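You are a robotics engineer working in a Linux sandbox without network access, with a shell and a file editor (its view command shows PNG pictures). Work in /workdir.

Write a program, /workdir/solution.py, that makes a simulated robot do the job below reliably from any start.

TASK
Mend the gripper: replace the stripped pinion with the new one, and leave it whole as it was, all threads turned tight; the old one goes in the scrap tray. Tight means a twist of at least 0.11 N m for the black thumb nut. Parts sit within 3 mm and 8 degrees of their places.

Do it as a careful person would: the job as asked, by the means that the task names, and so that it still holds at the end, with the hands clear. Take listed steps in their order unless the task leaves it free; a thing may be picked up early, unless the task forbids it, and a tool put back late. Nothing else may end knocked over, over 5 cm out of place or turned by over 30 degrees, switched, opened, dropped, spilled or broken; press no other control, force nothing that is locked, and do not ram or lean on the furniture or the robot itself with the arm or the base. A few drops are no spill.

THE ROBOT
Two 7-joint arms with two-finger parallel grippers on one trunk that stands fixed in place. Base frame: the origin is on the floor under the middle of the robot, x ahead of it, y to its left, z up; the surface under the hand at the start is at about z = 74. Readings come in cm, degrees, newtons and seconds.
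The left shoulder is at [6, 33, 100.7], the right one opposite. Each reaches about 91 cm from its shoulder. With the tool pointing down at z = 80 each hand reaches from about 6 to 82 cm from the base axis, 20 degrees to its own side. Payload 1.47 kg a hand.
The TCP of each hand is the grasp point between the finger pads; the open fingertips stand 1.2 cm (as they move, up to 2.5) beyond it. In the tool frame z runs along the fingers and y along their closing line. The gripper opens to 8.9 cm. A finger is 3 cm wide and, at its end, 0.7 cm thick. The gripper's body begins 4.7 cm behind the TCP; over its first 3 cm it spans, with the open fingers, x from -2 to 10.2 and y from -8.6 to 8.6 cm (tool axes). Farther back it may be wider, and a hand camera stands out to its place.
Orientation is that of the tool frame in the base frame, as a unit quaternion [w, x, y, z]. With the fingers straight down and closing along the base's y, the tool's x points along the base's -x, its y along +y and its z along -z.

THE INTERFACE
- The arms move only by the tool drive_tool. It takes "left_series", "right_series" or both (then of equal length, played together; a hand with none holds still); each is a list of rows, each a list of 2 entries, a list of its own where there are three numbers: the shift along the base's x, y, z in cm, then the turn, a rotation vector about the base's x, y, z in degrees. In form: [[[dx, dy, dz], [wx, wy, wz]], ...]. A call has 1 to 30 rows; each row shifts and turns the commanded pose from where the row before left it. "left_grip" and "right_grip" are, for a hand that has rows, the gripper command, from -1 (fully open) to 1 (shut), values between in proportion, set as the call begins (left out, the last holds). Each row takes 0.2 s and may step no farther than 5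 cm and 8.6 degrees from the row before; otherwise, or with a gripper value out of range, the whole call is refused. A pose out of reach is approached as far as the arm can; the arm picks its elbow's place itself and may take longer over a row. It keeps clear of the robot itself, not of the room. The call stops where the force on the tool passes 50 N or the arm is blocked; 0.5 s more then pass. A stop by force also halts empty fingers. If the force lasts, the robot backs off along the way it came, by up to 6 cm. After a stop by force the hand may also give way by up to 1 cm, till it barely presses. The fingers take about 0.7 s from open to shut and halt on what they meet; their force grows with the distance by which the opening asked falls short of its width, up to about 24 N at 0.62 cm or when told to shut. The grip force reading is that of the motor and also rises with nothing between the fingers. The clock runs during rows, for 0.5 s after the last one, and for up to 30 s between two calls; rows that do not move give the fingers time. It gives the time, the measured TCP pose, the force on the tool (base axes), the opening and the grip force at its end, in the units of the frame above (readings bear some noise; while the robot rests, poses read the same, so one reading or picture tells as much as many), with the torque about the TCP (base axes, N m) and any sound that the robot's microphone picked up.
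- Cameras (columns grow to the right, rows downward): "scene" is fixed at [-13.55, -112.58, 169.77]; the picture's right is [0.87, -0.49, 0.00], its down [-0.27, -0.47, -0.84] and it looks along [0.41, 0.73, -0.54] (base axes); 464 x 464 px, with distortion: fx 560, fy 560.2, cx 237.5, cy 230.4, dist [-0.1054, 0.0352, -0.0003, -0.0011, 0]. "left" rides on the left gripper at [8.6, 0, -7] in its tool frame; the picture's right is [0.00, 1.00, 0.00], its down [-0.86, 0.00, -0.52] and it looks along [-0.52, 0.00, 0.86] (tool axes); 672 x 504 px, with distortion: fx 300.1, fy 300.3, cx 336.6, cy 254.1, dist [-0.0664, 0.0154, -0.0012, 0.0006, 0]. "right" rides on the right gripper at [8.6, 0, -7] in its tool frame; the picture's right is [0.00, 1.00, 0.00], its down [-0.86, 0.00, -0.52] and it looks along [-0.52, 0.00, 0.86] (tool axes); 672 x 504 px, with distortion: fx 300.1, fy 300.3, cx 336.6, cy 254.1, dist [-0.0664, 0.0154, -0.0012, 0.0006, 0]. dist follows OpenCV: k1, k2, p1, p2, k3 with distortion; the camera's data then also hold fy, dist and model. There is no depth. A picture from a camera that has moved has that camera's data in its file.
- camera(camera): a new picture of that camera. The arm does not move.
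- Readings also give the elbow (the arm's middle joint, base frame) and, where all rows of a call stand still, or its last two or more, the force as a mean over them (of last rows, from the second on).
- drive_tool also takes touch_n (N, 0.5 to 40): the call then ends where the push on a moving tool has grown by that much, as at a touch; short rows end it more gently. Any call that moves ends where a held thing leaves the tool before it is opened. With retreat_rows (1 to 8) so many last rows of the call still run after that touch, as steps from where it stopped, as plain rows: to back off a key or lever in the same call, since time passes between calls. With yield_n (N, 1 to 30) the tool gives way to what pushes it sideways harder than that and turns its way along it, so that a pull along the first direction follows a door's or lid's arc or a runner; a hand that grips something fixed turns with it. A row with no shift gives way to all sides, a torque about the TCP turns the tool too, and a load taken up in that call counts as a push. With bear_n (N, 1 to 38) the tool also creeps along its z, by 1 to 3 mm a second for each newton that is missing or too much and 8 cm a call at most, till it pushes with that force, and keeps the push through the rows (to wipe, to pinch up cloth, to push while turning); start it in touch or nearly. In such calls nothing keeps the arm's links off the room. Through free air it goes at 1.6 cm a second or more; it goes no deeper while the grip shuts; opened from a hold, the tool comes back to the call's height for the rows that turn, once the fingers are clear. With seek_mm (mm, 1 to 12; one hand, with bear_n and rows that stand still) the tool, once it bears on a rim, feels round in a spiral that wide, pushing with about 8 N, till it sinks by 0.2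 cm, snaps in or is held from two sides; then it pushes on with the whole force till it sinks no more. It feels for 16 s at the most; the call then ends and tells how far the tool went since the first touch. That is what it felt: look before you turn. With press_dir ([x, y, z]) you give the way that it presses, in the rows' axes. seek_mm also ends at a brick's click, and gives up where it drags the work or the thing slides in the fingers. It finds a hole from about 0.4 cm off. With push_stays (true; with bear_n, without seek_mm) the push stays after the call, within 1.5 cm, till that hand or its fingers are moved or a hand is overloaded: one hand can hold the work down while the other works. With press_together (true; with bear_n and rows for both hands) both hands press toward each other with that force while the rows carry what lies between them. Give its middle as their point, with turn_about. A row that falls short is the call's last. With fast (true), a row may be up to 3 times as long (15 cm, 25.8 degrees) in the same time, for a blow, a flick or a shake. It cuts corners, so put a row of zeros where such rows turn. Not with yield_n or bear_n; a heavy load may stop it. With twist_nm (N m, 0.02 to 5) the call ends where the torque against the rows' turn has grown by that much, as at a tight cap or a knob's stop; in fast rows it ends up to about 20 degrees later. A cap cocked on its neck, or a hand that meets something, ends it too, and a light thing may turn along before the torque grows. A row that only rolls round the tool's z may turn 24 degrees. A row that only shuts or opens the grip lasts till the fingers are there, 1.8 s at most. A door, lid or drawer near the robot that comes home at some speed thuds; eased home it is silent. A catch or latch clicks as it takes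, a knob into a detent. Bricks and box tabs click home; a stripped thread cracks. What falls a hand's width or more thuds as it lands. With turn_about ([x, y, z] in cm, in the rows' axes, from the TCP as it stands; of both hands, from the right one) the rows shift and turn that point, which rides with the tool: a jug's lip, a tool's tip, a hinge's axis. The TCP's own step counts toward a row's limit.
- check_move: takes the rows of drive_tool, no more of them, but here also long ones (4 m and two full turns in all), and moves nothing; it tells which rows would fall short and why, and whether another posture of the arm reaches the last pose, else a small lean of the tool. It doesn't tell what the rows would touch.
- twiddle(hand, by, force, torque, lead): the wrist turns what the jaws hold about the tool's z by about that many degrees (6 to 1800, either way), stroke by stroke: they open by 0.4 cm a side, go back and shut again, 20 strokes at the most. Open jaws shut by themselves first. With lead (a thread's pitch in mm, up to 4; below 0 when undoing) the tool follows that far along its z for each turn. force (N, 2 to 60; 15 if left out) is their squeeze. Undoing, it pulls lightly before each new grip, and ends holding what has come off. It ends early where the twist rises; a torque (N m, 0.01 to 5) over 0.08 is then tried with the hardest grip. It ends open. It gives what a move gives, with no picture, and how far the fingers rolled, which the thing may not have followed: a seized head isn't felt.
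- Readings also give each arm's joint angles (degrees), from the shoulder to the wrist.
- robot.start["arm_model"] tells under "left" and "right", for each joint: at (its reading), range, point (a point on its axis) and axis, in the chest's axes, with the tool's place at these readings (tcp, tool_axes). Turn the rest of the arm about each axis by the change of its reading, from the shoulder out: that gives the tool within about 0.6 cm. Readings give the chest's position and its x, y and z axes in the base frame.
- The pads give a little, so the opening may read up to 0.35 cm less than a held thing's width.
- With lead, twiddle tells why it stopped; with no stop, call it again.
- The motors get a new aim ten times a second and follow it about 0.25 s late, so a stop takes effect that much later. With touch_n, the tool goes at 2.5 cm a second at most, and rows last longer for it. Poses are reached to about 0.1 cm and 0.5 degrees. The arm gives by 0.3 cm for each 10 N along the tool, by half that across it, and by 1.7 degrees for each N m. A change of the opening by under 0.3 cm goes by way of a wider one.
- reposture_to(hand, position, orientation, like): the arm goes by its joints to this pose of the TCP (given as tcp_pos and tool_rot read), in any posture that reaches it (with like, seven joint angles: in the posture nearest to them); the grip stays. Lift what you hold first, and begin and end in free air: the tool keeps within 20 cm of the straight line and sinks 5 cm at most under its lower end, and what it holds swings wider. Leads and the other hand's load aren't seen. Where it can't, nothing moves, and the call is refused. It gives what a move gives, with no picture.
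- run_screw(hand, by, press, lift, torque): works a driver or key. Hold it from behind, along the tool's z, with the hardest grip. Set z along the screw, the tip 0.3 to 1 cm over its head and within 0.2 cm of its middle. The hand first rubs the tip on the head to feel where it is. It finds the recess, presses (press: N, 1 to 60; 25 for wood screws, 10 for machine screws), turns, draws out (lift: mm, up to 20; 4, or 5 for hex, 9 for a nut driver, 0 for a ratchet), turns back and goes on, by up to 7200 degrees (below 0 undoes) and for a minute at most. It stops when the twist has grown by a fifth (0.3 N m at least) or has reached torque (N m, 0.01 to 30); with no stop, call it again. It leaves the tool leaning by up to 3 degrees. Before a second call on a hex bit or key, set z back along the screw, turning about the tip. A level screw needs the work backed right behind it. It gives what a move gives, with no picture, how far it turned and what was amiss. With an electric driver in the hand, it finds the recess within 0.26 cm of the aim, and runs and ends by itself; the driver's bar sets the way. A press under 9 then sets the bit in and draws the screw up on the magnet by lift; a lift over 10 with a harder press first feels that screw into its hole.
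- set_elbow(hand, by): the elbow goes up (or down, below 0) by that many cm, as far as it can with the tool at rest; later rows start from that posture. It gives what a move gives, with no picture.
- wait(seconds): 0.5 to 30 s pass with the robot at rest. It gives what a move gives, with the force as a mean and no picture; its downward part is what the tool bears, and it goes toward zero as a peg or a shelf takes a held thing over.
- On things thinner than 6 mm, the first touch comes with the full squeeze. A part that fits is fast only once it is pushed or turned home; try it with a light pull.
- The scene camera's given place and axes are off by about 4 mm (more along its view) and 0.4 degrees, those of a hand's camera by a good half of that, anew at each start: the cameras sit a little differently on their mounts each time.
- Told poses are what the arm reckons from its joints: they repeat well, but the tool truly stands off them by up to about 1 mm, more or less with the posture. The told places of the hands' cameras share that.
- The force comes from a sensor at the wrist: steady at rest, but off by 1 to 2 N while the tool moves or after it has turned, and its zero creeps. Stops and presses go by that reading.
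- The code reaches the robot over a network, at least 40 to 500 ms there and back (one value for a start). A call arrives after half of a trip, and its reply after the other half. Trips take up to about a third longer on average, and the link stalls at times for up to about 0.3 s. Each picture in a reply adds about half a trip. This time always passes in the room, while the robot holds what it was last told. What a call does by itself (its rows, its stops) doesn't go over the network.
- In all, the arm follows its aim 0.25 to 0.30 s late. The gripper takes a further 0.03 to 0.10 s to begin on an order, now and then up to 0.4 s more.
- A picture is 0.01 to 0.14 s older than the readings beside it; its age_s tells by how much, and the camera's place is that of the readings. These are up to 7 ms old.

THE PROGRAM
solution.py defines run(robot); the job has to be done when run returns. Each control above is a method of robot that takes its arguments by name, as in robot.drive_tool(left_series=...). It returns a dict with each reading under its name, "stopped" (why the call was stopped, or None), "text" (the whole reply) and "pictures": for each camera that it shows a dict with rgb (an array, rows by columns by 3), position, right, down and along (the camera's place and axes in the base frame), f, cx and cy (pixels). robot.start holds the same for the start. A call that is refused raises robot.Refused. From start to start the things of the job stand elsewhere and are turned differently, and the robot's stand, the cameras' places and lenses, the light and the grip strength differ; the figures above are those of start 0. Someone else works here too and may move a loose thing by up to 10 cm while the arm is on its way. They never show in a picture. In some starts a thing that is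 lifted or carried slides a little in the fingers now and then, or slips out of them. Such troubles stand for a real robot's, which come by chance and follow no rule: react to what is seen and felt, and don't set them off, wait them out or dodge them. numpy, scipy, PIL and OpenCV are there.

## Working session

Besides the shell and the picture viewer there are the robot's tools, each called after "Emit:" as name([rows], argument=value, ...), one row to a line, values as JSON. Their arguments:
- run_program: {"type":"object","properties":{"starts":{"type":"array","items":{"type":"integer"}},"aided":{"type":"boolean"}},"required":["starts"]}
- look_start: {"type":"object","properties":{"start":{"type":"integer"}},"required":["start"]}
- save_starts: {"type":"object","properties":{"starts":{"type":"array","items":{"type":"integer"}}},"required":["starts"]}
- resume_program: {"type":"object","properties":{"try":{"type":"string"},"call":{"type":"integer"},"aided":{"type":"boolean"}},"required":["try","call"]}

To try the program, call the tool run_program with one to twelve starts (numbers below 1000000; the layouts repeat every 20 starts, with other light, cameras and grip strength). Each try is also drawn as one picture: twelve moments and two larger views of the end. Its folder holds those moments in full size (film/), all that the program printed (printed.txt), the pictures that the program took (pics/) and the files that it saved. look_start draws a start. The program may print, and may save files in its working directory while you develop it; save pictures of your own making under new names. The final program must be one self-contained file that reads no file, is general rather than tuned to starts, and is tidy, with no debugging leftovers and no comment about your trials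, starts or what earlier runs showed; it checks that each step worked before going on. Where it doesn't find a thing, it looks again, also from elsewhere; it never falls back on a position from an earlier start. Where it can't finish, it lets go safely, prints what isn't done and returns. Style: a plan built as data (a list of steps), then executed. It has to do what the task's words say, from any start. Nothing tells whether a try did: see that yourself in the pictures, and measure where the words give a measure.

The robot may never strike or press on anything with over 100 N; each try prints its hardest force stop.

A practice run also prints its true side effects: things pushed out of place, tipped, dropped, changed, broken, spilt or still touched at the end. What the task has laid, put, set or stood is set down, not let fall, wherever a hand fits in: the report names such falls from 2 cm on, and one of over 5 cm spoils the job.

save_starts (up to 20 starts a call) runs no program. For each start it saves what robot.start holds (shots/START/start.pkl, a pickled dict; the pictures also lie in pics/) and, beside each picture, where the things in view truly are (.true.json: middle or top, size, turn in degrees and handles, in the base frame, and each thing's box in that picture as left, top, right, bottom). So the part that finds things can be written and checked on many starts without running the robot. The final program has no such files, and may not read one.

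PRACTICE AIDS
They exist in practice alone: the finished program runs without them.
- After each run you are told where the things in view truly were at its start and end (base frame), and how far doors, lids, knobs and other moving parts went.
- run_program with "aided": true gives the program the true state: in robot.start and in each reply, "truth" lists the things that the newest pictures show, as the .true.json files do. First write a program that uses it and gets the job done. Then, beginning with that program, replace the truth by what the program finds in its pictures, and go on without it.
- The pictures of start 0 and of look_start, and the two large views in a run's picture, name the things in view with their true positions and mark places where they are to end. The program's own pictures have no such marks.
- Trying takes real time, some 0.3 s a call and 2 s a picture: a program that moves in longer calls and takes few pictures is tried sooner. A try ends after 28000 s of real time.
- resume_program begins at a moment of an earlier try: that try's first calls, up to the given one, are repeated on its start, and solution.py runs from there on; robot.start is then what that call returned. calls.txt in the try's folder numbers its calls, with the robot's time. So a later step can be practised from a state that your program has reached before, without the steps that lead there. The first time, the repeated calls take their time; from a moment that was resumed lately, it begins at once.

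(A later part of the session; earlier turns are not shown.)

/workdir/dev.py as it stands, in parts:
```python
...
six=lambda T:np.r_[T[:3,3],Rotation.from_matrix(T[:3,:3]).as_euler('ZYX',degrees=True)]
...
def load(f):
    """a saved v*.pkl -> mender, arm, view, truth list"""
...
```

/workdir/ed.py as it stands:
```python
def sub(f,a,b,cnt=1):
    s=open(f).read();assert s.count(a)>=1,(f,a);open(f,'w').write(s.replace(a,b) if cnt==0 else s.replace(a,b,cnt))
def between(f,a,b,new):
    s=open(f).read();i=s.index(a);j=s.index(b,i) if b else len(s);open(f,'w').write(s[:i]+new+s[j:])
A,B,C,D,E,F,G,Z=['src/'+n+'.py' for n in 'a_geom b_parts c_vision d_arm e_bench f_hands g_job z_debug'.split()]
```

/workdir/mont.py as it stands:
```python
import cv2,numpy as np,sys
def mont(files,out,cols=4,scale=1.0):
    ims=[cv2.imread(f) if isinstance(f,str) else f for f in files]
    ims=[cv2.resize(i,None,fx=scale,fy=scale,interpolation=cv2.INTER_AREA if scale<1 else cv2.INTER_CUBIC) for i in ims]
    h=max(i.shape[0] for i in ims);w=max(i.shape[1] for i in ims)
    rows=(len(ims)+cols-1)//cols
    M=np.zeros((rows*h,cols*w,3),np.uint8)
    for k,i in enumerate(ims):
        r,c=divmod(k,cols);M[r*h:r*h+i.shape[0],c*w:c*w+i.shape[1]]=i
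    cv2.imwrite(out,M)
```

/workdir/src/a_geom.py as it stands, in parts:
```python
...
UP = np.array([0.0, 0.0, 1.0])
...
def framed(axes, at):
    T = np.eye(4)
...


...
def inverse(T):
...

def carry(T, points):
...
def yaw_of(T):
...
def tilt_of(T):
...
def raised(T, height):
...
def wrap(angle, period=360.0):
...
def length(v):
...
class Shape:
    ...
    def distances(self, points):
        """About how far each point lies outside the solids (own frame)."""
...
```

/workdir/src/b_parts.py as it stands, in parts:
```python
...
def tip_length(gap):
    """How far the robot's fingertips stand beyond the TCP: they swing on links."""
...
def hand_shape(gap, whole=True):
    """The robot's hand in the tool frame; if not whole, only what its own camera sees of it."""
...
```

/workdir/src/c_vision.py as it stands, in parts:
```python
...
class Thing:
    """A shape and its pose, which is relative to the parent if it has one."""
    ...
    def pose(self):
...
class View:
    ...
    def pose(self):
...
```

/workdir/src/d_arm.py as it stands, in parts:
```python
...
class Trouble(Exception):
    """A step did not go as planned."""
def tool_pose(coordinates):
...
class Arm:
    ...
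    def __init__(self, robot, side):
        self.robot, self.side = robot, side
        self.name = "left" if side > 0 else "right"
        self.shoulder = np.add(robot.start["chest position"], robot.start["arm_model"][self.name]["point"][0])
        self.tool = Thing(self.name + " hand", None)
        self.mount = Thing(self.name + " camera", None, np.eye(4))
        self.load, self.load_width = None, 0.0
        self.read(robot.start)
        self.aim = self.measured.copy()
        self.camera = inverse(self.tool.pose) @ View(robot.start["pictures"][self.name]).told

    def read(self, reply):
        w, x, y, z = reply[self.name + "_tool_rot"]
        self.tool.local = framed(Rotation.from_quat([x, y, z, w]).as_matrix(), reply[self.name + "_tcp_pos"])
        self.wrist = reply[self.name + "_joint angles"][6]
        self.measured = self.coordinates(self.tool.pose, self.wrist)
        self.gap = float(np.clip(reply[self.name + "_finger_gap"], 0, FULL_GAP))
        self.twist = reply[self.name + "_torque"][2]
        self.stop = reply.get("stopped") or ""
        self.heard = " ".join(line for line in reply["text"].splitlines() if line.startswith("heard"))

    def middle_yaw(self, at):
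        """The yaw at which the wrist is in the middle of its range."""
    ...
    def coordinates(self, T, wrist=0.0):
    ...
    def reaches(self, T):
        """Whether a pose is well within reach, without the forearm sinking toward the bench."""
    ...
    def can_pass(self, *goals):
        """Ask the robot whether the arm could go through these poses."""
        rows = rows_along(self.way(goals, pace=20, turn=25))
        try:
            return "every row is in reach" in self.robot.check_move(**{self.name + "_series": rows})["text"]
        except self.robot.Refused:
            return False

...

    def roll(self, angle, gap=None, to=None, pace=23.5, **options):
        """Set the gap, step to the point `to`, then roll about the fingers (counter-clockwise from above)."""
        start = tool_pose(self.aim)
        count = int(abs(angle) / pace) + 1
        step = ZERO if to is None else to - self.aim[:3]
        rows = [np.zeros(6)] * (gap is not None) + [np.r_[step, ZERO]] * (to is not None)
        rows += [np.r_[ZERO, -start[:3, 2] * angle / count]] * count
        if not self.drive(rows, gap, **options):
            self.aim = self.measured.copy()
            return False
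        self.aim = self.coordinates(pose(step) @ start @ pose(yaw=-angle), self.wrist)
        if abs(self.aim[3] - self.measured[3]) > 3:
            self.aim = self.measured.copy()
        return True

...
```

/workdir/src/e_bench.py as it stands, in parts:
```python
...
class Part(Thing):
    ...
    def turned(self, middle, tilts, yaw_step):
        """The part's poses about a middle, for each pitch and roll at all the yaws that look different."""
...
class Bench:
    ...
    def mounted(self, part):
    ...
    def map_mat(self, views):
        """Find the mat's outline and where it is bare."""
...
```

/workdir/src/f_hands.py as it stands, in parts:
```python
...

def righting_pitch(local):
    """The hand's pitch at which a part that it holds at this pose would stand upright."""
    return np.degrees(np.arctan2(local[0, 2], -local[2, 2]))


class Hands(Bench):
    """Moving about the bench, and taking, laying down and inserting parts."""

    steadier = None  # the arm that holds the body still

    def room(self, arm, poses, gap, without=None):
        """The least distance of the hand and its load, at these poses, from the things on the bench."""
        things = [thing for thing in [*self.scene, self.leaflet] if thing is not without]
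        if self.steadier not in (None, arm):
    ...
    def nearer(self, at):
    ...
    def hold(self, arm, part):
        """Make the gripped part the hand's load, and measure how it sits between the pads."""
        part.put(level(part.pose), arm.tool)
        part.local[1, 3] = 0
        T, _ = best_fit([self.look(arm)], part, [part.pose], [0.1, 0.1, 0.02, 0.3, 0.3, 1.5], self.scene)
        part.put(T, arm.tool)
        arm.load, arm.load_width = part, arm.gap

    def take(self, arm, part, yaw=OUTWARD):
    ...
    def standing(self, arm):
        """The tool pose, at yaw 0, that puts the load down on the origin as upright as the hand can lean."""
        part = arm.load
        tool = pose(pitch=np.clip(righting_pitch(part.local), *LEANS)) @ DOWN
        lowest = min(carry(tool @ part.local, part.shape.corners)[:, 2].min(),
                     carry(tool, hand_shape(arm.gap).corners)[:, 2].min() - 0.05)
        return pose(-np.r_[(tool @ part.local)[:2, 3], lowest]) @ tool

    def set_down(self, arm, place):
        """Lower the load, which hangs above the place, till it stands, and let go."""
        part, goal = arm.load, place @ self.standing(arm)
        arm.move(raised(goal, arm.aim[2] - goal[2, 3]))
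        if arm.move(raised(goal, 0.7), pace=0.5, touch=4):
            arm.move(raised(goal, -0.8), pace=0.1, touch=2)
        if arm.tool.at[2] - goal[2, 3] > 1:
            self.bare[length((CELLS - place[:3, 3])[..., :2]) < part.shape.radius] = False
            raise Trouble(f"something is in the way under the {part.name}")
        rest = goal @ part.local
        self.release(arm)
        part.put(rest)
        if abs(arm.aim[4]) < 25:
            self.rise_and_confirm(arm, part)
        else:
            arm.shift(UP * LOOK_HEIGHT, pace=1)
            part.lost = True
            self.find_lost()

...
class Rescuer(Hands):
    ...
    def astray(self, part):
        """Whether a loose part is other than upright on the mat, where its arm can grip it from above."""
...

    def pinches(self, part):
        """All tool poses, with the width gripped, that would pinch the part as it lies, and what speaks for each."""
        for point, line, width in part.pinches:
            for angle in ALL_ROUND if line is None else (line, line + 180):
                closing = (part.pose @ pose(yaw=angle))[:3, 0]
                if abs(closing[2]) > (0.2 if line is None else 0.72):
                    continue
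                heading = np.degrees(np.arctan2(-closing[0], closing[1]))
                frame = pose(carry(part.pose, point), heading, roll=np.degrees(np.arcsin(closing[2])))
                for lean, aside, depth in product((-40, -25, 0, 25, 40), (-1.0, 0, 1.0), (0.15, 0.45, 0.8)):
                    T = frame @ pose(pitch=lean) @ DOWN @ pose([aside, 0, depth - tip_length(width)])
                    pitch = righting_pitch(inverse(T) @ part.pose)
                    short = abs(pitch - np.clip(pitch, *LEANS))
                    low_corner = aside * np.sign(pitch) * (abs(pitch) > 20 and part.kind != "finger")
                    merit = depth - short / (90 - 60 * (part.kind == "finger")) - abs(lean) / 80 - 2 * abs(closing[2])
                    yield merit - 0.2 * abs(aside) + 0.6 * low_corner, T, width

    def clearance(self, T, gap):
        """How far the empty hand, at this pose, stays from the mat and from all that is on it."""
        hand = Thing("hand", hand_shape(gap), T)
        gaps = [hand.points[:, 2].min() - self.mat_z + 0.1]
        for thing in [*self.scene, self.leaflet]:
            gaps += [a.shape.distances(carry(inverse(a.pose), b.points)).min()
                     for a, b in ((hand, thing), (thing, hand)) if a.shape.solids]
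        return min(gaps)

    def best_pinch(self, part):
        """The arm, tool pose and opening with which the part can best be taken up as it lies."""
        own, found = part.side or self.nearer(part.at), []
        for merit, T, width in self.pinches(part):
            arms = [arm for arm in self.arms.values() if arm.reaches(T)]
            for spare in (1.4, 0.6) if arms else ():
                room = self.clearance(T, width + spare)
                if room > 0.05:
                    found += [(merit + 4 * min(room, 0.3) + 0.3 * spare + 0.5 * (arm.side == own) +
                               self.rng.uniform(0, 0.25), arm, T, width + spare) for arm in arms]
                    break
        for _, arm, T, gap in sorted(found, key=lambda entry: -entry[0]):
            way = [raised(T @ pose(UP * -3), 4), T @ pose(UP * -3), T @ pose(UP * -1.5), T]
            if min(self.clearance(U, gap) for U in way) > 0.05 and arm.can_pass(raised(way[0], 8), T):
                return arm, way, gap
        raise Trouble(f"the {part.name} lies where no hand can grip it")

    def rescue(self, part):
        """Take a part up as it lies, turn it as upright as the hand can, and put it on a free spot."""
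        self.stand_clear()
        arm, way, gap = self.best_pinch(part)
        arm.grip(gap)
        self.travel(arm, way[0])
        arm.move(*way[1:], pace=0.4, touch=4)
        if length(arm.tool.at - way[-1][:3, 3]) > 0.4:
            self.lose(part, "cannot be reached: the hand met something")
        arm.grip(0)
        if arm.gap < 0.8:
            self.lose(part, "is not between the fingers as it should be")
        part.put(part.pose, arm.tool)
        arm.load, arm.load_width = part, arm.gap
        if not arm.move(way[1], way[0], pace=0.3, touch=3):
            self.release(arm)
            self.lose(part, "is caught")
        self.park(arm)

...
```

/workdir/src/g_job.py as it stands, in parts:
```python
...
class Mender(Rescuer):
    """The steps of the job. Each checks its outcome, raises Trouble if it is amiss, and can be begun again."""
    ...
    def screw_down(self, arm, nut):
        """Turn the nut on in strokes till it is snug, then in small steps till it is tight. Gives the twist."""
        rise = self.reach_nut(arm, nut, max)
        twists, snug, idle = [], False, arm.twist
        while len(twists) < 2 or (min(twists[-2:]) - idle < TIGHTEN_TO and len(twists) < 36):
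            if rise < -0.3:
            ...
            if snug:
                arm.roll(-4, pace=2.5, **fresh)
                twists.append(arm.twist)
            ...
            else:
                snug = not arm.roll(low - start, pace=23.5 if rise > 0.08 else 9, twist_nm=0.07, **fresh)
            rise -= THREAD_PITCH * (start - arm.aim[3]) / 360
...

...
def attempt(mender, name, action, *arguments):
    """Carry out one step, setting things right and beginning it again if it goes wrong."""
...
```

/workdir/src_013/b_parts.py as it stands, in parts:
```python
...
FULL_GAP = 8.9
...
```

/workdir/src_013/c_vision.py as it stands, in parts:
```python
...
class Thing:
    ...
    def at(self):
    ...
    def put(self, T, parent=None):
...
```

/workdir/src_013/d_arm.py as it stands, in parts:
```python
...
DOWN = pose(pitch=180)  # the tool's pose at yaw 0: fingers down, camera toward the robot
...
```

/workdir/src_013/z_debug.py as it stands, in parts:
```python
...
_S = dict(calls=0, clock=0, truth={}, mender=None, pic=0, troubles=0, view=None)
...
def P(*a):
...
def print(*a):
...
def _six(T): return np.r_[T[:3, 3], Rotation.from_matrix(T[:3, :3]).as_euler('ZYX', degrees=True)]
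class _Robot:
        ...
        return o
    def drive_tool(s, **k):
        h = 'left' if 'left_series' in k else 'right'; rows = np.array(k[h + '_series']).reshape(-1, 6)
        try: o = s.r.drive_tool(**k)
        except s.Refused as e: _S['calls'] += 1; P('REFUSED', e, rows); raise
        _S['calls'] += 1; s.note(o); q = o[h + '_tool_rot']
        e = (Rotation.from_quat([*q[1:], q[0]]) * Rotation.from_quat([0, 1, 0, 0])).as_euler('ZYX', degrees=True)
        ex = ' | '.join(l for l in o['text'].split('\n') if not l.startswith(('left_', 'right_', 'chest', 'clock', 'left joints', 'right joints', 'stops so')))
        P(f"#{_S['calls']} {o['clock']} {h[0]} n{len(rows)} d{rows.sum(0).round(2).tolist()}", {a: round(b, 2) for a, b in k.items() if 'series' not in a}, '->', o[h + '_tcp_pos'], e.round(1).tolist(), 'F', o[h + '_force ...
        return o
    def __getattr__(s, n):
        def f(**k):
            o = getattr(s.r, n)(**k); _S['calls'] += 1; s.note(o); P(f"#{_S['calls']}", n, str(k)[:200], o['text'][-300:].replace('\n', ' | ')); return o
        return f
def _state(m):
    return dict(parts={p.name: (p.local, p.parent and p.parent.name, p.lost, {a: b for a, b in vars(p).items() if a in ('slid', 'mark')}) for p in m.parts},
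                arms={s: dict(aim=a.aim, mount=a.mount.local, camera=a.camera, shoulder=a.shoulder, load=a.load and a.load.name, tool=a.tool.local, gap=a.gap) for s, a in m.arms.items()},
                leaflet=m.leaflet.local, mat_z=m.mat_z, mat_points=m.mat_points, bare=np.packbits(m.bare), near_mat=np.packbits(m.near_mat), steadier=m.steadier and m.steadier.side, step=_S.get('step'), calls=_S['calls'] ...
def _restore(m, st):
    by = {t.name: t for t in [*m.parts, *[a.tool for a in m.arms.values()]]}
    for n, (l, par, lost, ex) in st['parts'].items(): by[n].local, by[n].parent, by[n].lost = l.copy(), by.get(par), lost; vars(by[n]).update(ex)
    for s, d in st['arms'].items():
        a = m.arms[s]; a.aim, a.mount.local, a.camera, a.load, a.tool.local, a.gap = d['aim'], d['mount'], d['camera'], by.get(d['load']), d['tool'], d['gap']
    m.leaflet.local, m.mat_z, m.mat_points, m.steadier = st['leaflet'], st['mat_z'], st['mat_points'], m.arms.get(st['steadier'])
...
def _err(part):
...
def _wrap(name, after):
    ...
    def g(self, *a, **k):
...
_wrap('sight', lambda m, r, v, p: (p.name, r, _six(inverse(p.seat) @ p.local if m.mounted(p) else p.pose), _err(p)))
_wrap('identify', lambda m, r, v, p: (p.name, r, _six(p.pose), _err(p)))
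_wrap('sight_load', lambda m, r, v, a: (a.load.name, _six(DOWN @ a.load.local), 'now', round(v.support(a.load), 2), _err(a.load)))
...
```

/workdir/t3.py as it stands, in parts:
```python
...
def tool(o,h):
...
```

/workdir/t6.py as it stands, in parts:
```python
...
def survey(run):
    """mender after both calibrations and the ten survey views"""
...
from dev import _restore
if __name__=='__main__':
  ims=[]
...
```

```bash
cd /workdir && python3 - <<'E'
from ed import *
sub(D,'def roll(self, angle, gap=None, to=None, pace=23.5, **options):','def roll(self, angle, gap=None, to=None, pace=23.5, rest=0, **options):')
sub(D,'* angle / count]] * count\n','* angle / count]] * count + [np.zeros(6)] * rest\n')
sub(G,'arm.roll(-4, pace=2.5, **fresh)','arm.roll(-4, pace=2.5, rest=3, **fresh)')
sub(Z,'''    def drive_tool(s, **k):
        h =''','''    def drive_tool(s, **k):
        h = 'left' if 'left_series' in k else 'right'; rows = k[h + '_series']; m = _S['mender']; arm = m.arms[1 if h == 'left' else -1]
        if OPT.get('drops'):
            rng = _S.setdefault('rng', np.random.default_rng(int(OPT.get('seed', 0) + 1000 * abs(s.start['left_tcp_pos'][0] + s.start['right_tcp_pos'][1]))))
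            if not arm.load: _S['carry'] = None
            elif _S.get('carry') is None:
                _S['carry'] = rng.choice([0, 0, 0, 1]) if rng.uniform() < OPT['drops'] / 100 and not _S.get('rescuing') and arm.load.kind in OPT.get('kinds', 'finger nut cover pinion') and _S.get('last') != _S['step'] else -1
            if arm.load and not {'touch_n', 'bear_n', h + '_grip'} & set(k) and (len(rows) > 6 or _S.get('moved') is arm.load):
                _S['carry'] -= 1; _S['moved'] = arm.load
                if _S['carry'] == -1:
                    i = rng.integers(1, len(rows)); _S['last'] = _S['step']; P('DROP', arm.load.name, 'row', i, 'of', len(rows))
                    s.drive1(**{h + '_series': rows[:i]}); s.drive1(**{h + '_series': rows[i:i + 2], h + '_grip': -1})
                    return s.drive1(**{h + '_series': [[[0, 0, 0], [0, 0, 0]]]}) | dict(stopped='the held thing left the tool')
            elif not arm.load: _S['moved'] = None
        return s.drive1(**k)
    def check_move(s, **k):
        o = s.r.check_move(**k); _S['calls'] += 1; P(f"#{_S['calls']} check", o['text'][:120]); return o
    def drive1(s, **k):
        h =''')
sub(Z,'''P(f"#{_S['calls']}", n, str(k)[:200], o['text'][-300:].replace('\\n', ' | '))''','''P(f"#{_S['calls']}", n, k.get('hand'), o.get(k.get('hand', 'left') + '_joint angles'), o.get('stopped'))''')
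sub(Z,"_wrap('identify', lambda m, r, v, p: (p.name, r, _six(p.pose), _err(p)))","""_weigh = Mender.weigh
def _weigh2(*a):
    s = list(_S.get('sup', [])); r = _weigh(*a); _S['sup'] = sorted(s + [round(float(r[0]), 2)]); return r
Mender.weigh = _weigh2
_wrap('identify', lambda m, r, v, p, at=None: (p.name, r, m.mounted(p), _six(p.pose), 'tilt', round(tilt_of(p.pose)), 'rel', p.at - m.body.at, _err(p)))
_wrap('best_pinch', lambda m, r, p: (p.name, r[0].name, r[0].coordinates(r[1][-1]), r[2], round(m.clearance(r[1][-1], r[2]), 2), round(righting_pitch(inverse(r[1][-1]) @ p.pose))))
_wrap('parking_place', lambda m, r, a: (_six(r)[:4] - [*m.body.at, 0],))
_rec = Mender.recover
def _rec2(m):
    _S['rescuing'] = True
    try: _rec(m)
    finally: _S['rescuing'] = False
Mender.recover = _rec2""")
sub(Z,"tool=a.tool.local, gap=a.gap)","tool=a.tool.local, gap=a.gap, load_width=a.load_width)")
sub(Z,"d['tool'], d['gap']","d['tool'], d['gap']; a.load_width = d.get('load_width', 0)")
E
cat > mock.py <<'E'
from t6 import *
import dev
from dev import _st0
class Mock:
    class Refused(Exception): pass
    def __init__(s,m): s.m=m;s.start=_st0;s.T={a.name:tool_pose(a.aim) for a in m.arms.values()};s.yaw={a.name:a.aim[3] for a in m.arms.values()};s.g={a.name:a.gap for a in m.arms.values()};s.n=0
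    def rep(s,stop=None,tz=0,txt=''):
        o=dict(stopped=stop,text=txt)
        for a in s.m.arms.values():
            h=a.name;T=s.T[h];q=Rotation.from_matrix(T[:3,:3]).as_quat()
            o.update({h+'_tcp_pos':T[:3,3].copy(),h+'_tool_rot':[q[3],*q[:3]],h+'_joint angles':[0]*6+[a.side*(s.yaw[h]-a.middle_yaw(T[:3,3]))],h+'_finger_gap':s.g[h],h+'_torque':[0,0,tz]})
        return o
    def check_move(s,**k): assert len(list(k.values())[0])<=30;return dict(text='every row is in reach')
    def reposture_to(s,**k): return s.rep()
    def drive_tool(s,**k):
        h='left' if 'left_series' in k else 'right';a=s.m.arms[1 if h=='left' else -1];s.n+=1
        if h+'_grip' in k:
            s.g[h]=(1-k[h+'_grip'])*4.45
            if s.g[h]==0: s.g[h]=7 if s.m.steadier is a else s.want.width
        assert len(k[h+'_series'])<=30
        for d,w in k[h+'_series']:
            assert length(d)<=5 and (length(w)<=8.6 or (length(w)<=24 and not length(d))),(d,w)
            s.T[h]=framed(Rotation.from_rotvec(w,degrees=True).as_matrix()@s.T[h][:3,:3],s.T[h][:3,3]+d);s.yaw[h]+=wrap(yaw_of(s.T[h]@DOWN)-s.yaw[h])
        if 'twist_nm' in k and np.random.rand()<.2: return s.rep('as asked')
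        return s.rep(None,.2*(s.g[h]<2),'heard: snap')
def mock(run):
    m,V=survey(run);m.map_mat(V[5:]);r=Mock(m);m.robot=r
    for a in m.arms.values(): a.robot=r
    m.look=lambda arm:V[5]
    def sight(v,p):
        if hasattr(p,'width'): r.want=p
        if m.mounted(p): p.local=p.seat.copy()
        return True
    m.sight=sight
    def ident(v,p,at=None): p.lost=False;p.put(pose([*p.at[:2],m.mat_z],yaw_of(p.pose)));return True
    m.identify=ident
    return m,r
dev.best_fit=lambda v,p,g,*a:(g[0],1);dev.refine=lambda *a,**k:None
if __name__=='__main__':
  for run in sys.argv[1:]:
    m,r=mock(run);pp=m.parking_place;o=[]
    def pp2(a):
        t=time.time();T=pp(a);o.append((a.load.name[:9],*(six(T)[[0,1,3]]-[*m.body.at[:2],0]).round().astype(int).tolist(),round(time.time()-t,1)));return T
    m.parking_place=pp2
    print(run,all(attempt(m,*s) for s in PLAN[4:]),r.n,o)
E
python3 mock.py 013_start7 013_start10 013_start13 013_start0 013_start9 > a.txt 2>&1 & python3 mock.py 013_start11 013_start4 012_start6 012_start14 012_start3 > b.txt 2>&1; wait; cat a.txt b.txt
```

```text
The left nut is tightened to 0.20 N m.
The right nut is tightened to 0.20 N m.
013_start7 True 316 [('left fing', -15, 8, 180, 0.0), ('right fin', -11, -8, 90, 0.0), ('right nut', -10, -15, 90, 0.0), ('left nut', -10, 12, -90, 0.0), ('cover', -11, -24, 90, 0.1)]
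The left nut is tightened to 0.20 N m.
The right nut is tightened to 0.20 N m.
013_start10 True 311 [('left fing', -11, 8, 180, 0.0), ('right fin', -13, -9, 90, 0.0), ('right nut', -12, -16, 90, 0.0), ('left nut', -16, 13, -90, 0.0), ('cover', -8, 21, 180, 0.2)]
The left nut is tightened to 0.20 N m.
The right nut is tightened to 0.20 N m.
013_start13 True 320 [('left fing', -11, 8, -90, 0.0), ('right fin', -11, -8, 90, 0.0), ('right nut', -11, -15, 90, 0.1), ('left nut', -16, 13, -90, 0.1), ('cover', -12, -26, -180, 0.3)]
The left nut is tightened to 0.20 N m.
The right nut is tightened to 0.20 N m.
013_start0 True 320 [('left fing', -11, 8, 180, 0.0), ('right fin', -11, -8, 90, 0.0), ('right nut', -11, -15, 90, 0.0), ('left nut', -16, 13, -90, 0.0), ('cover', -15, -25, -180, 0.3)]
The left nut is tightened to 0.20 N m.
The right nut is tightened to 0.20 N m.
013_start9 True 320 [('left fing', -15, 15, -90, 0.0), ('right fin', -11, -8, 90, 0.0), ('right nut', -15, -15, 90, 0.0), ('left nut', -6, 14, -90, 0.0), ('cover', -12, -26, -180, 0.2)]
The left nut is tightened to 0.20 N m.
The right nut is tightened to 0.20 N m.
013_start11 True 316 [('left fing', -11, 18, -90, 0.0), ('right fin', -11, -8, 90, 0.0), ('right nut', -7, -13, 90, 0.0), ('left nut', -16, 23, -90, 0.0), ('cover', -9, -22, 90, 0.1)]
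The left nut is tightened to 0.20 N m.
The right nut is tightened to 0.20 N m.
013_start4 True 322 [('left fing', -11, 8, 180, 0.0), ('right fin', -11, -8, 90, 0.0), ('right nut', -6, -13, 90, 0.0), ('left nut', -16, 13, -90, 0.0), ('cover', -14, -22, -180, 0.1)]
While trying to fit and tighten the left nut: the left nut does not run down its thread
The left nut is tightened to 0.20 N m.
While trying to fit and tighten the right nut: the right nut does not run down its thread
The right nut is tightened to 0.20 N m.
012_start6 True 505 [('left fing', -11, 8, -180, 0.0), ('right fin', -11, -8, 90, 0.0), ('right nut', -11, -15, 90, 0.0), ('left nut', -16, 13, -90, 0.0), ('cover', -11, -24, 90, 0.1), ('left nut', -16, 13, -90, 0.0), ('right nut', -11, -15, 90, 0.1)]
The left nut is tightened to 0.20 N m.
The right nut is tightened to 0.20 N m.
012_start14 True 314 [('left fing', -11, 8, -180, 0.0), ('right fin', -11, -8, 90, 0.0), ('right nut', -11, -15, 90, 0.0), ('left nut', -15, 13, -90, 0.0), ('cover', -13, -26, -180, 0.5)]
The left nut is tightened to 0.20 N m.
While trying to fit and tighten the right nut: the right nut does not run down its thread
The right nut is tightened to 0.20 N m.
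012_start3 True 419 [('left fing', -11, 8, -90, 0.0), ('right fin', -11, -8, 90, 0.0), ('right nut', -11, -16, 90, 0.0), ('left nut', -11, 15, -90, 0.0), ('cover', -11, -25, -180, 0.4), ('right nut', -11, -16, 90, 0.0)]
```

```bash
cd /workdir && cat > t10.py <<'E'
from mock import *
m,r=mock(sys.argv[1]);rng=np.random.default_rng(int(sys.argv[2]))
for s in PLAN[4:6]: attempt(m,*s)
for p in (m.fingers[1],m.nuts[-1],m.new_pinion):
  for rest in p.rests:
   for k in range(1+(p.kind!='finger')):
    while 1:
        at=m.body.at+[rng.uniform(-7,7),rng.uniform(-9,9),1]
        T=p.turned(at,[rest],10);T=T[rng.integers(len(T))];T=raised(T,m.mat_z-carry(T,p.shape.corners)[:,2].min());p.put(T)
        if all(o.shape.distances(carry(inverse(o.pose),p.points)).min()>0 for o in m.scene if o is not p): break
    r.want=p;t=time.time();print(p.name,rest,(at-m.body.at)[:2].round(1),round(yaw_of(T)),m.astray(p),end=' ')
    try:
        arm,way,gap=m.best_pinch(p);loc=inverse(way[-1])@p.pose
        print(arm.name,arm.coordinates(way[-1])[3:].round(),round(gap,1),round(m.clearance(way[-1],gap),2),'need',round(righting_pitch(loc)),round(time.time()-t,1),end=' ')
        bp=m.best_pinch;m.best_pinch=lambda p:(arm,way,gap);m.rescue(p);m.best_pinch=bp;print('->',arm.aim[3:].round(),(p.at-m.body.at).round(),m.astray(p),round(time.time()-t,1))
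    except Trouble as e: print(e)
E
python3 t10.py 013_start0 0 > a.txt 2>&1 & python3 t10.py 013_start7 1 > b.txt 2>&1; wait; cat a.txt b.txt
```

```text
left finger (0, 0) [-6.8  5.6] -170 True left [10.  0.  0.] 2.6 0.44 need 0 2.2 -> [90. -0.  0.] [-11.   8.   0.] False 2.3
left finger (0, 90) [0.6 7.8] 80 True the left finger lies where no hand can grip it
left finger (0, -90) [ 4.4 -9. ] -40 True left [230.  40.   0.] 3.2 0.15 need 130 0.9 -> [15.  0. -0.] [-12.   8.   0.] False 1.2
left finger (0, -100) [-6.6 -6.8] -180 True the left finger lies where no hand can grip it
left finger (-90, 0) [-1.6  8.9] 53 True left [280.  25.  -0.] 3.2 0.69 need -65 1.1 -> [23. -0. -0.] [-11.  13.   0.] False 1.7
left finger (110, 0) [ 6.1 -2.6] -40 True right [-40.  -0.   0.] 3.2 0.67 need 110 1.6 -> [-240.    0.    0.] [-11.   8.   0.] False 1.8
right nut (0, 0) [-1.5  7. ] 0 True right [-270.   -0.    0.] 2.9 0.28 need 0 9.6 -> [-270.   -0.    0.] [-11. -15.   0.] False 9.9
right nut (0, 0) [-5.8  6. ] 0 True right [-16.  -0.  -0.] 2.9 0.28 need 0 9.6 -> [-270.   -0.   -0.] [-11. -15.   0.] False 9.9
right nut (90, 0) [-6.2 -2.9] 163 True right [-230.   25.    0.] 2.1 0.1 need -65 0.9 -> [-4.  0.  0.] [-12. -15.   0.] False 1.2
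right nut (90, 0) [-4.9 -0.9] 146 True the right nut lies where no hand can grip it
new pinion (0, 0) [-3.8 -8.1] 0 False right [-286.   25.    0.] 2.9 0.28 need 25 18.6 -> [-270.   25.   -0.] [-11. -15.   0.] False 18.8
new pinion (0, 0) [-5.7  1.4] 0 True left [180.  25.   0.] 2.9 0.28 need 25 19.4 -> [20.  0. -0.] [-16.  13.   0.] False 19.7
new pinion (115, 0) [-4.2  8. ] 10 True left [10. -0.  0.] 2.9 0.13 need 115 1.7 -> [45. -0.  0.] [-11.  25.   0.] False 3.1
new pinion (115, 0) [-5.5  2.3] 130 True the new pinion lies where no hand can grip it
new pinion (180, 0) [ 6.  -1.1] 180 True left [165.  -0.   0.] 4.5 0.4 need 180 19.0 -> [28. -0. -0.] [-11.  15.   0.] False 19.3
new pinion (180, 0) [ 6.4 -0. ] 180 True left [210.  -0.   0.] 4.5 0.3 need 180 19.2 -> [49. -0. -0.] [-11.  27.   0.] False 21.0
left finger (0, 0) [0.2 8.1] -170 True left [100.  -0.   0.] 3.2 0.28 need 0 1.9 -> [180.  -0.   0.] [-15.   8.   0.] False 2.0
left finger (0, 90) [6.7 8.3] -10 True left [80. -0.  0.] 3.2 0.3 need 90 0.7 -> [283.   0.  -0.] [-17.   8.   0.] False 0.9
left finger (0, -90) [-4.8  8.5] -90 True left [180.  -0.   0.] 3.2 0.15 need 90 0.8 -> [21.  0.  0.] [-12.  12.   0.] False 1.0
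left finger (0, -100) [2.  6.3] -110 True the left finger lies where no hand can grip it
left finger (-90, 0) [-3.4  6.1] 45 True the left finger lies where no hand can grip it
left finger (110, 0) [-4.9  5.8] -90 True left [270. -25.   0.] 2.6 0.38 need 85 1.5 -> [284.   0.  -0.] [-15.   8.   0.] False 1.6
right nut (0, 0) [-4.3  5.4] 0 True the right nut lies where no hand can grip it
right nut (0, 0) [-4.3 -7.5] 0 True right [-136.   -0.    0.] 2.9 0.28 need 0 9.6 -> [-270.   -0.    0.] [-10. -15.   0.] False 9.7
right nut (90, 0) [5.  6.5] 117 True the right nut lies where no hand can grip it
right nut (90, 0) [-6.9  2.6] -90 True the right nut lies where no hand can grip it
new pinion (0, 0) [-4.   2.5] 0 True left [180.  25.   0.] 2.9 0.35 need 25 19.5 -> [180.  25.   0.] [-8.  9.  0.] False 19.6
new pinion (0, 0) [4.3 8.3] 0 False left [60. 25.  0.] 2.9 0.29 need 25 14.5 -> [180.  25.   0.] [-8.  9.  0.] False 14.6
new pinion (115, 0) [-4.9 -0.3] -110 True the new pinion lies where no hand can grip it
new pinion (115, 0) [ 5.5 -1.4] -160 True the new pinion lies where no hand can grip it
new pinion (180, 0) [5.9 5.9] 180 True left [165.  -0.   0.] 4.5 0.4 need 180 15.2 -> [22.  0. -0.] [-8. 11.  0.] False 15.4
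new pinion (180, 0) [5.4 2.9] 180 True left [195.   0.   0.] 4.5 0.4 need 180 18.7 -> [37.  0.  0.] [-8. 24.  0.] False 20.1
```

```bash
cd /workdir && python3 - <<'E'
from ed import *
between(F,'    def pinches','    def clearance','''    def pinches(self, part):
        """Tool poses that would pinch the part as it lies, each with its merit and the width gripped.

        The best ones close squarely on the part and let the hand turn it upright; the others only fetch it out."""
        for point, line, width in part.pinches:
            square = [(part.pose @ pose(yaw=angle))[:3, 0] for angle in (ALL_ROUND if line is None else (line, line + 180))]
            lines = [(closing, 3) for closing in square if abs(closing[2]) < (0.2 if line is None else 0.72)]
            lines += [((self.body.pose @ pose(yaw=angle))[:3, 0], 0) for angle in range(0, 360, 30)]
            for (closing, merit), lean, aside, depth in product(lines, (-40, -25, 0, 25, 40), (-1, 0, 1), (0.15, 0.45, 0.8)):
                heading, roll = np.degrees([np.arctan2(-closing[0], closing[1]), np.arcsin(closing[2])])
                T = (pose(carry(part.pose, point), heading, roll=roll) @ pose(pitch=180 + lean) @
                     pose([aside, 0, depth - tip_length(width)]))
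                if carry(T, hand_shape(width).corners)[:, 2].min() < self.mat_z + 0.08:
                    continue
                pitch = righting_pitch(inverse(T) @ part.pose)
                left = tilt_of(pose(pitch=180 + pitch) @ inverse(T) @ part.pose)
                merit += depth - abs(lean) / 80 - abs(roll) / 30 - 0.2 * abs(aside) - left / 200
                if part.period:
                    yield merit - left / 25, T, width
                else:
                    yield merit - max(left - 30, 0) / 25 + 0.6 * aside * pitch / 50, T, width

''')
between(F,'    def best_pinch','    def rescue','''    def best_pinch(self, part):
        """The arm, its way to the part and its opening, for taking the part up as it lies."""
        own = part.side or self.nearer(part.at)
        choices = [(merit + 0.5 * (arm.side == own) + self.rng.uniform(0, 0.25), arm, T, width)
                   for merit, T, width in self.pinches(part) for arm in self.arms.values() if arm.reaches(T)]
        choices.sort(key=lambda choice: -choice[0])
        for needed, (_, arm, T, width) in product((0.25, 0.05), choices):
            way = [raised(T @ pose(UP * -3), 4), T @ pose(UP * -3), T @ pose(UP * -1.5), T]
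            for gap in (width + 1.4, width + 0.7, 5.5, FULL_GAP):
                if all(self.clears(U, gap, needed) for U in way[::-1]) and arm.can_pass(raised(way[0], 8), T):
                    return arm, way, gap
        raise Trouble(f"the {part.name} lies where no hand can grip it")

''')
between(F,'    def clearance','    def best_pinch','''    def clears(self, T, gap, needed):
        """Whether the empty hand, at this pose, stays that far from all that is on the mat."""
        hand = Thing("hand", hand_shape(gap), T)
        return all(a.shape.distances(carry(inverse(a.pose), b.points)).min() > needed
                   for thing in [*self.scene, self.leaflet] for a, b in ((hand, thing), (thing, hand)) if a.shape.solids)

''')
between(F,'def righting_pitch','class Hands','''def righting_pitch(local):
    """The hand's pitch that brings a part, held at this pose, nearest to upright."""
    x, y, z = local[:3, 2]
    return float(np.clip(np.degrees(np.arctan2(x, -z)), *LEANS)) if abs(y) < 0.6 else 0.0


''')
sub(F,'pose(pitch=np.clip(righting_pitch(part.local), *LEANS))','pose(pitch=righting_pitch(part.local))')
sub(F,'''        if arm.tool.at[2] - goal[2, 3] > 1:''','''        if arm.tool.at[2] - goal[2, 3] > 1 and arm.load_measured:''')
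sub(F,'''        if abs(arm.aim[4]) < 25:''','''        if arm.load_measured:''')
sub(F,'''        part.put(T, arm.tool)
        arm.load, arm.load_width = part, arm.gap''','''        part.put(T, arm.tool)
        arm.load, arm.load_width, arm.load_measured = part, arm.gap, True''')
sub(F,'''        arm.load, arm.load_width = part, arm.gap
''','''        arm.load, arm.load_width, arm.load_measured = part, arm.gap, False
''')
sub(D,'self.load, self.load_width = None, 0.0','self.load, self.load_width, self.load_measured = None, 0.0, False')
sub(Z,"round(m.clearance(r[1][-1], r[2]), 2), ","")
E
sed -i "s/round(m.clearance(way\[-1\],gap),2),/'left',round(tilt_of(pose(pitch=180+righting_pitch(loc))@loc)),/" t10.py
python3 t10.py 013_start0 0 > a.txt 2>&1 & python3 t10.py 013_start7 1 > b.txt 2>&1; wait; cat a.txt b.txt
```

```text
left finger (0, 0) [-6.8  5.6] -170 True left [10.  0.  0.] 2.6 left 0 need 0 0.5 -> [287.   0.  -0.] [-11.   8.   0.] False 0.7
left finger (0, 90) [0.6 7.8] 80 True left [150.  25.  -0.] 8.9 left 61 need 56 0.7 -> [286.  -0.   0.] [-11.   8.   0.] False 1.0
left finger (0, -90) [ 4.4 -9. ] -40 True left [240.  -0.   0.] 8.9 left 35 need 56 0.4 -> [20. -0.  0.] [-15.  13.   0.] False 0.8
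left finger (0, -100) [-6.6 -6.8] -180 True left [60.  0. -0.] 8.9 left 52 need 56 0.4 -> [15.  0.  0.] [-12.   8.   0.] False 0.6
left finger (-90, 0) [-1.6  8.9] 53 True left [280.  25.  -0.] 3.2 left 20 need -45 0.3 -> [23.  0. -0.] [-11.  13.   0.] False 0.9
left finger (110, 0) [ 6.1 -2.6] -40 True right [-40.  -0.   0.] 3.2 left 54 need 56 0.4 -> [-240.    0.    0.] [-11.   8.   0.] False 0.5
right nut (0, 0) [-1.5  7. ] 0 True right [-256.   -0.    0.] 8.9 left 0 need 0 0.2 -> [-6. -0.  0.] [-11. -15.   0.] False 0.5
right nut (0, 0) [-5.8  6. ] 0 True right [-16.  -0.  -0.] 2.9 left 0 need 0 0.2 -> [-6. -0. -0.] [-11. -15.   0.] False 0.5
right nut (90, 0) [-6.2 -2.9] 163 True right [-180.   -0.   -0.] 2.9 left 90 need 0 0.4 -> [-6.  0.  0.] [-11. -16.   0.] False 0.6
right nut (90, 0) [-4.9 -0.9] 146 True right [ 0. -0.  0.] 2.9 left 90 need 0 0.4 -> [-5.  0.  0.] [-11. -14.   0.] False 0.6
new pinion (0, 0) [-3.8 -8.1] 0 False right [-121.   -0.    0.] 2.9 left 0 need 0 0.6 -> [-0. -0.  0.] [-17. -16.   0.] False 0.8
new pinion (0, 0) [-5.7  1.4] 0 False left [180.  -0.   0.] 2.9 left 0 need 0 0.5 -> [20.  0. -0.] [-16.  13.   0.] False 0.8
new pinion (115, 0) [-4.2  8. ] 10 True left [180.  25.  -0.] 4.5 left 46 need -45 0.6 -> [10.  0. -0.] [-18.   8.   0.] False 0.9
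new pinion (115, 0) [-5.5  2.3] 130 True left [150.  -0.  -0.] 4.5 left 62 need 56 0.8 -> [44.  0. -0.] [ 6. 24.  0.] False 2.9
new pinion (180, 0) [ 6.  -1.1] 180 True left [195.   0.   0.] 4.5 left 124 need 56 2.1 -> [28.  0. -0.] [-11.  15.   0.] False 2.5
new pinion (180, 0) [ 6.4 -0. ] 180 True left [44. 25. -0.] 4.5 left 110 need -45 2.3 -> [28.  0. -0.] [-11.  15.   0.] False 2.6
left finger (0, 0) [0.2 8.1] -170 True left [280.  -0.   0.] 3.2 left 0 need 0 0.5 -> [284.   0.   0.] [-15.   8.   0.] False 0.7
left finger (0, 90) [6.7 8.3] -10 True left [80. -0.  0.] 8.9 left 34 need 56 0.3 -> [283.   0.  -0.] [-17.   8.   0.] False 0.4
left finger (0, -90) [-4.8  8.5] -90 True left [180.  25.   0.] 3.2 left 59 need 56 0.4 -> [19.  0.  0.] [-13.  11.   0.] False 0.6
left finger (0, -100) [2.  6.3] -110 True left [120.  -0.   0.] 8.9 left 100 need 0 0.5 -> [19.  0.  0.] [-13.  11.   0.] False 0.7
left finger (-90, 0) [-3.4  6.1] 45 True left [300.   0.  -0.] 8.9 left 90 need 0 1.3 -> [284.   0.   0.] [-15.   8.   0.] False 1.5
left finger (110, 0) [-4.9  5.8] -90 True left [270. -40.   0.] 8.9 left 14 need 56 0.3 -> [284.   0.  -0.] [-15.   8.   0.] False 0.5
right nut (0, 0) [-4.3  5.4] 0 True right [-226.    0.    0.] 8.9 left 0 need 0 0.2 -> [-18.   0.   0.] [-10. -15.   0.] False 0.4
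right nut (0, 0) [-4.3 -7.5] 0 True right [-136.   -0.    0.] 2.9 left 0 need 0 0.3 -> [-18.  -0.   0.] [-10. -15.   0.] False 0.4
right nut (90, 0) [5.  6.5] 117 True right [-120.    0.   -0.] 8.9 left 90 need 0 0.3 -> [-17.   0.   0.] [-10. -14.   0.] False 0.5
right nut (90, 0) [-6.9  2.6] -90 True right [-180.   -0.   -0.] 8.9 left 90 need 0 0.4 -> [-15.   0.  -0.] [-14. -14.   0.] False 0.6
new pinion (0, 0) [-4.   2.5] 0 True left [164.  -0.   0.] 8.9 left 0 need 0 0.7 -> [20.  0. -0.] [-8.  9.  0.] False 0.9
new pinion (0, 0) [4.3 8.3] 0 False left [14.  0.  0.] 8.9 left 0 need 0 0.5 -> [20.  0. -0.] [-8.  9.  0.] False 0.7
new pinion (115, 0) [-4.9 -0.3] -110 True left [ 0. -0.  0.] 5.5 left 115 need 0 1.3 -> [21.  0. -0.] [-10.  11.   0.] False 1.5
new pinion (115, 0) [ 5.5 -1.4] -160 True left [180.  -0.  -0.] 8.9 left 62 need 56 0.7 -> [37.  0.  0.] [-8. 24.  0.] False 2.0
new pinion (180, 0) [-6.7  3.1] 180 True left [ 30. -25.  -0.] 4.5 left 99 need 56 0.8 -> [37.  0.  0.] [-8. 24.  0.] False 2.1
new pinion (180, 0) [5.9 5.9] 180 True left [254. -25.   0.] 4.5 left 99 need 56 0.8 -> [37. -0.  0.] [-8. 24.  0.] False 2.4
```

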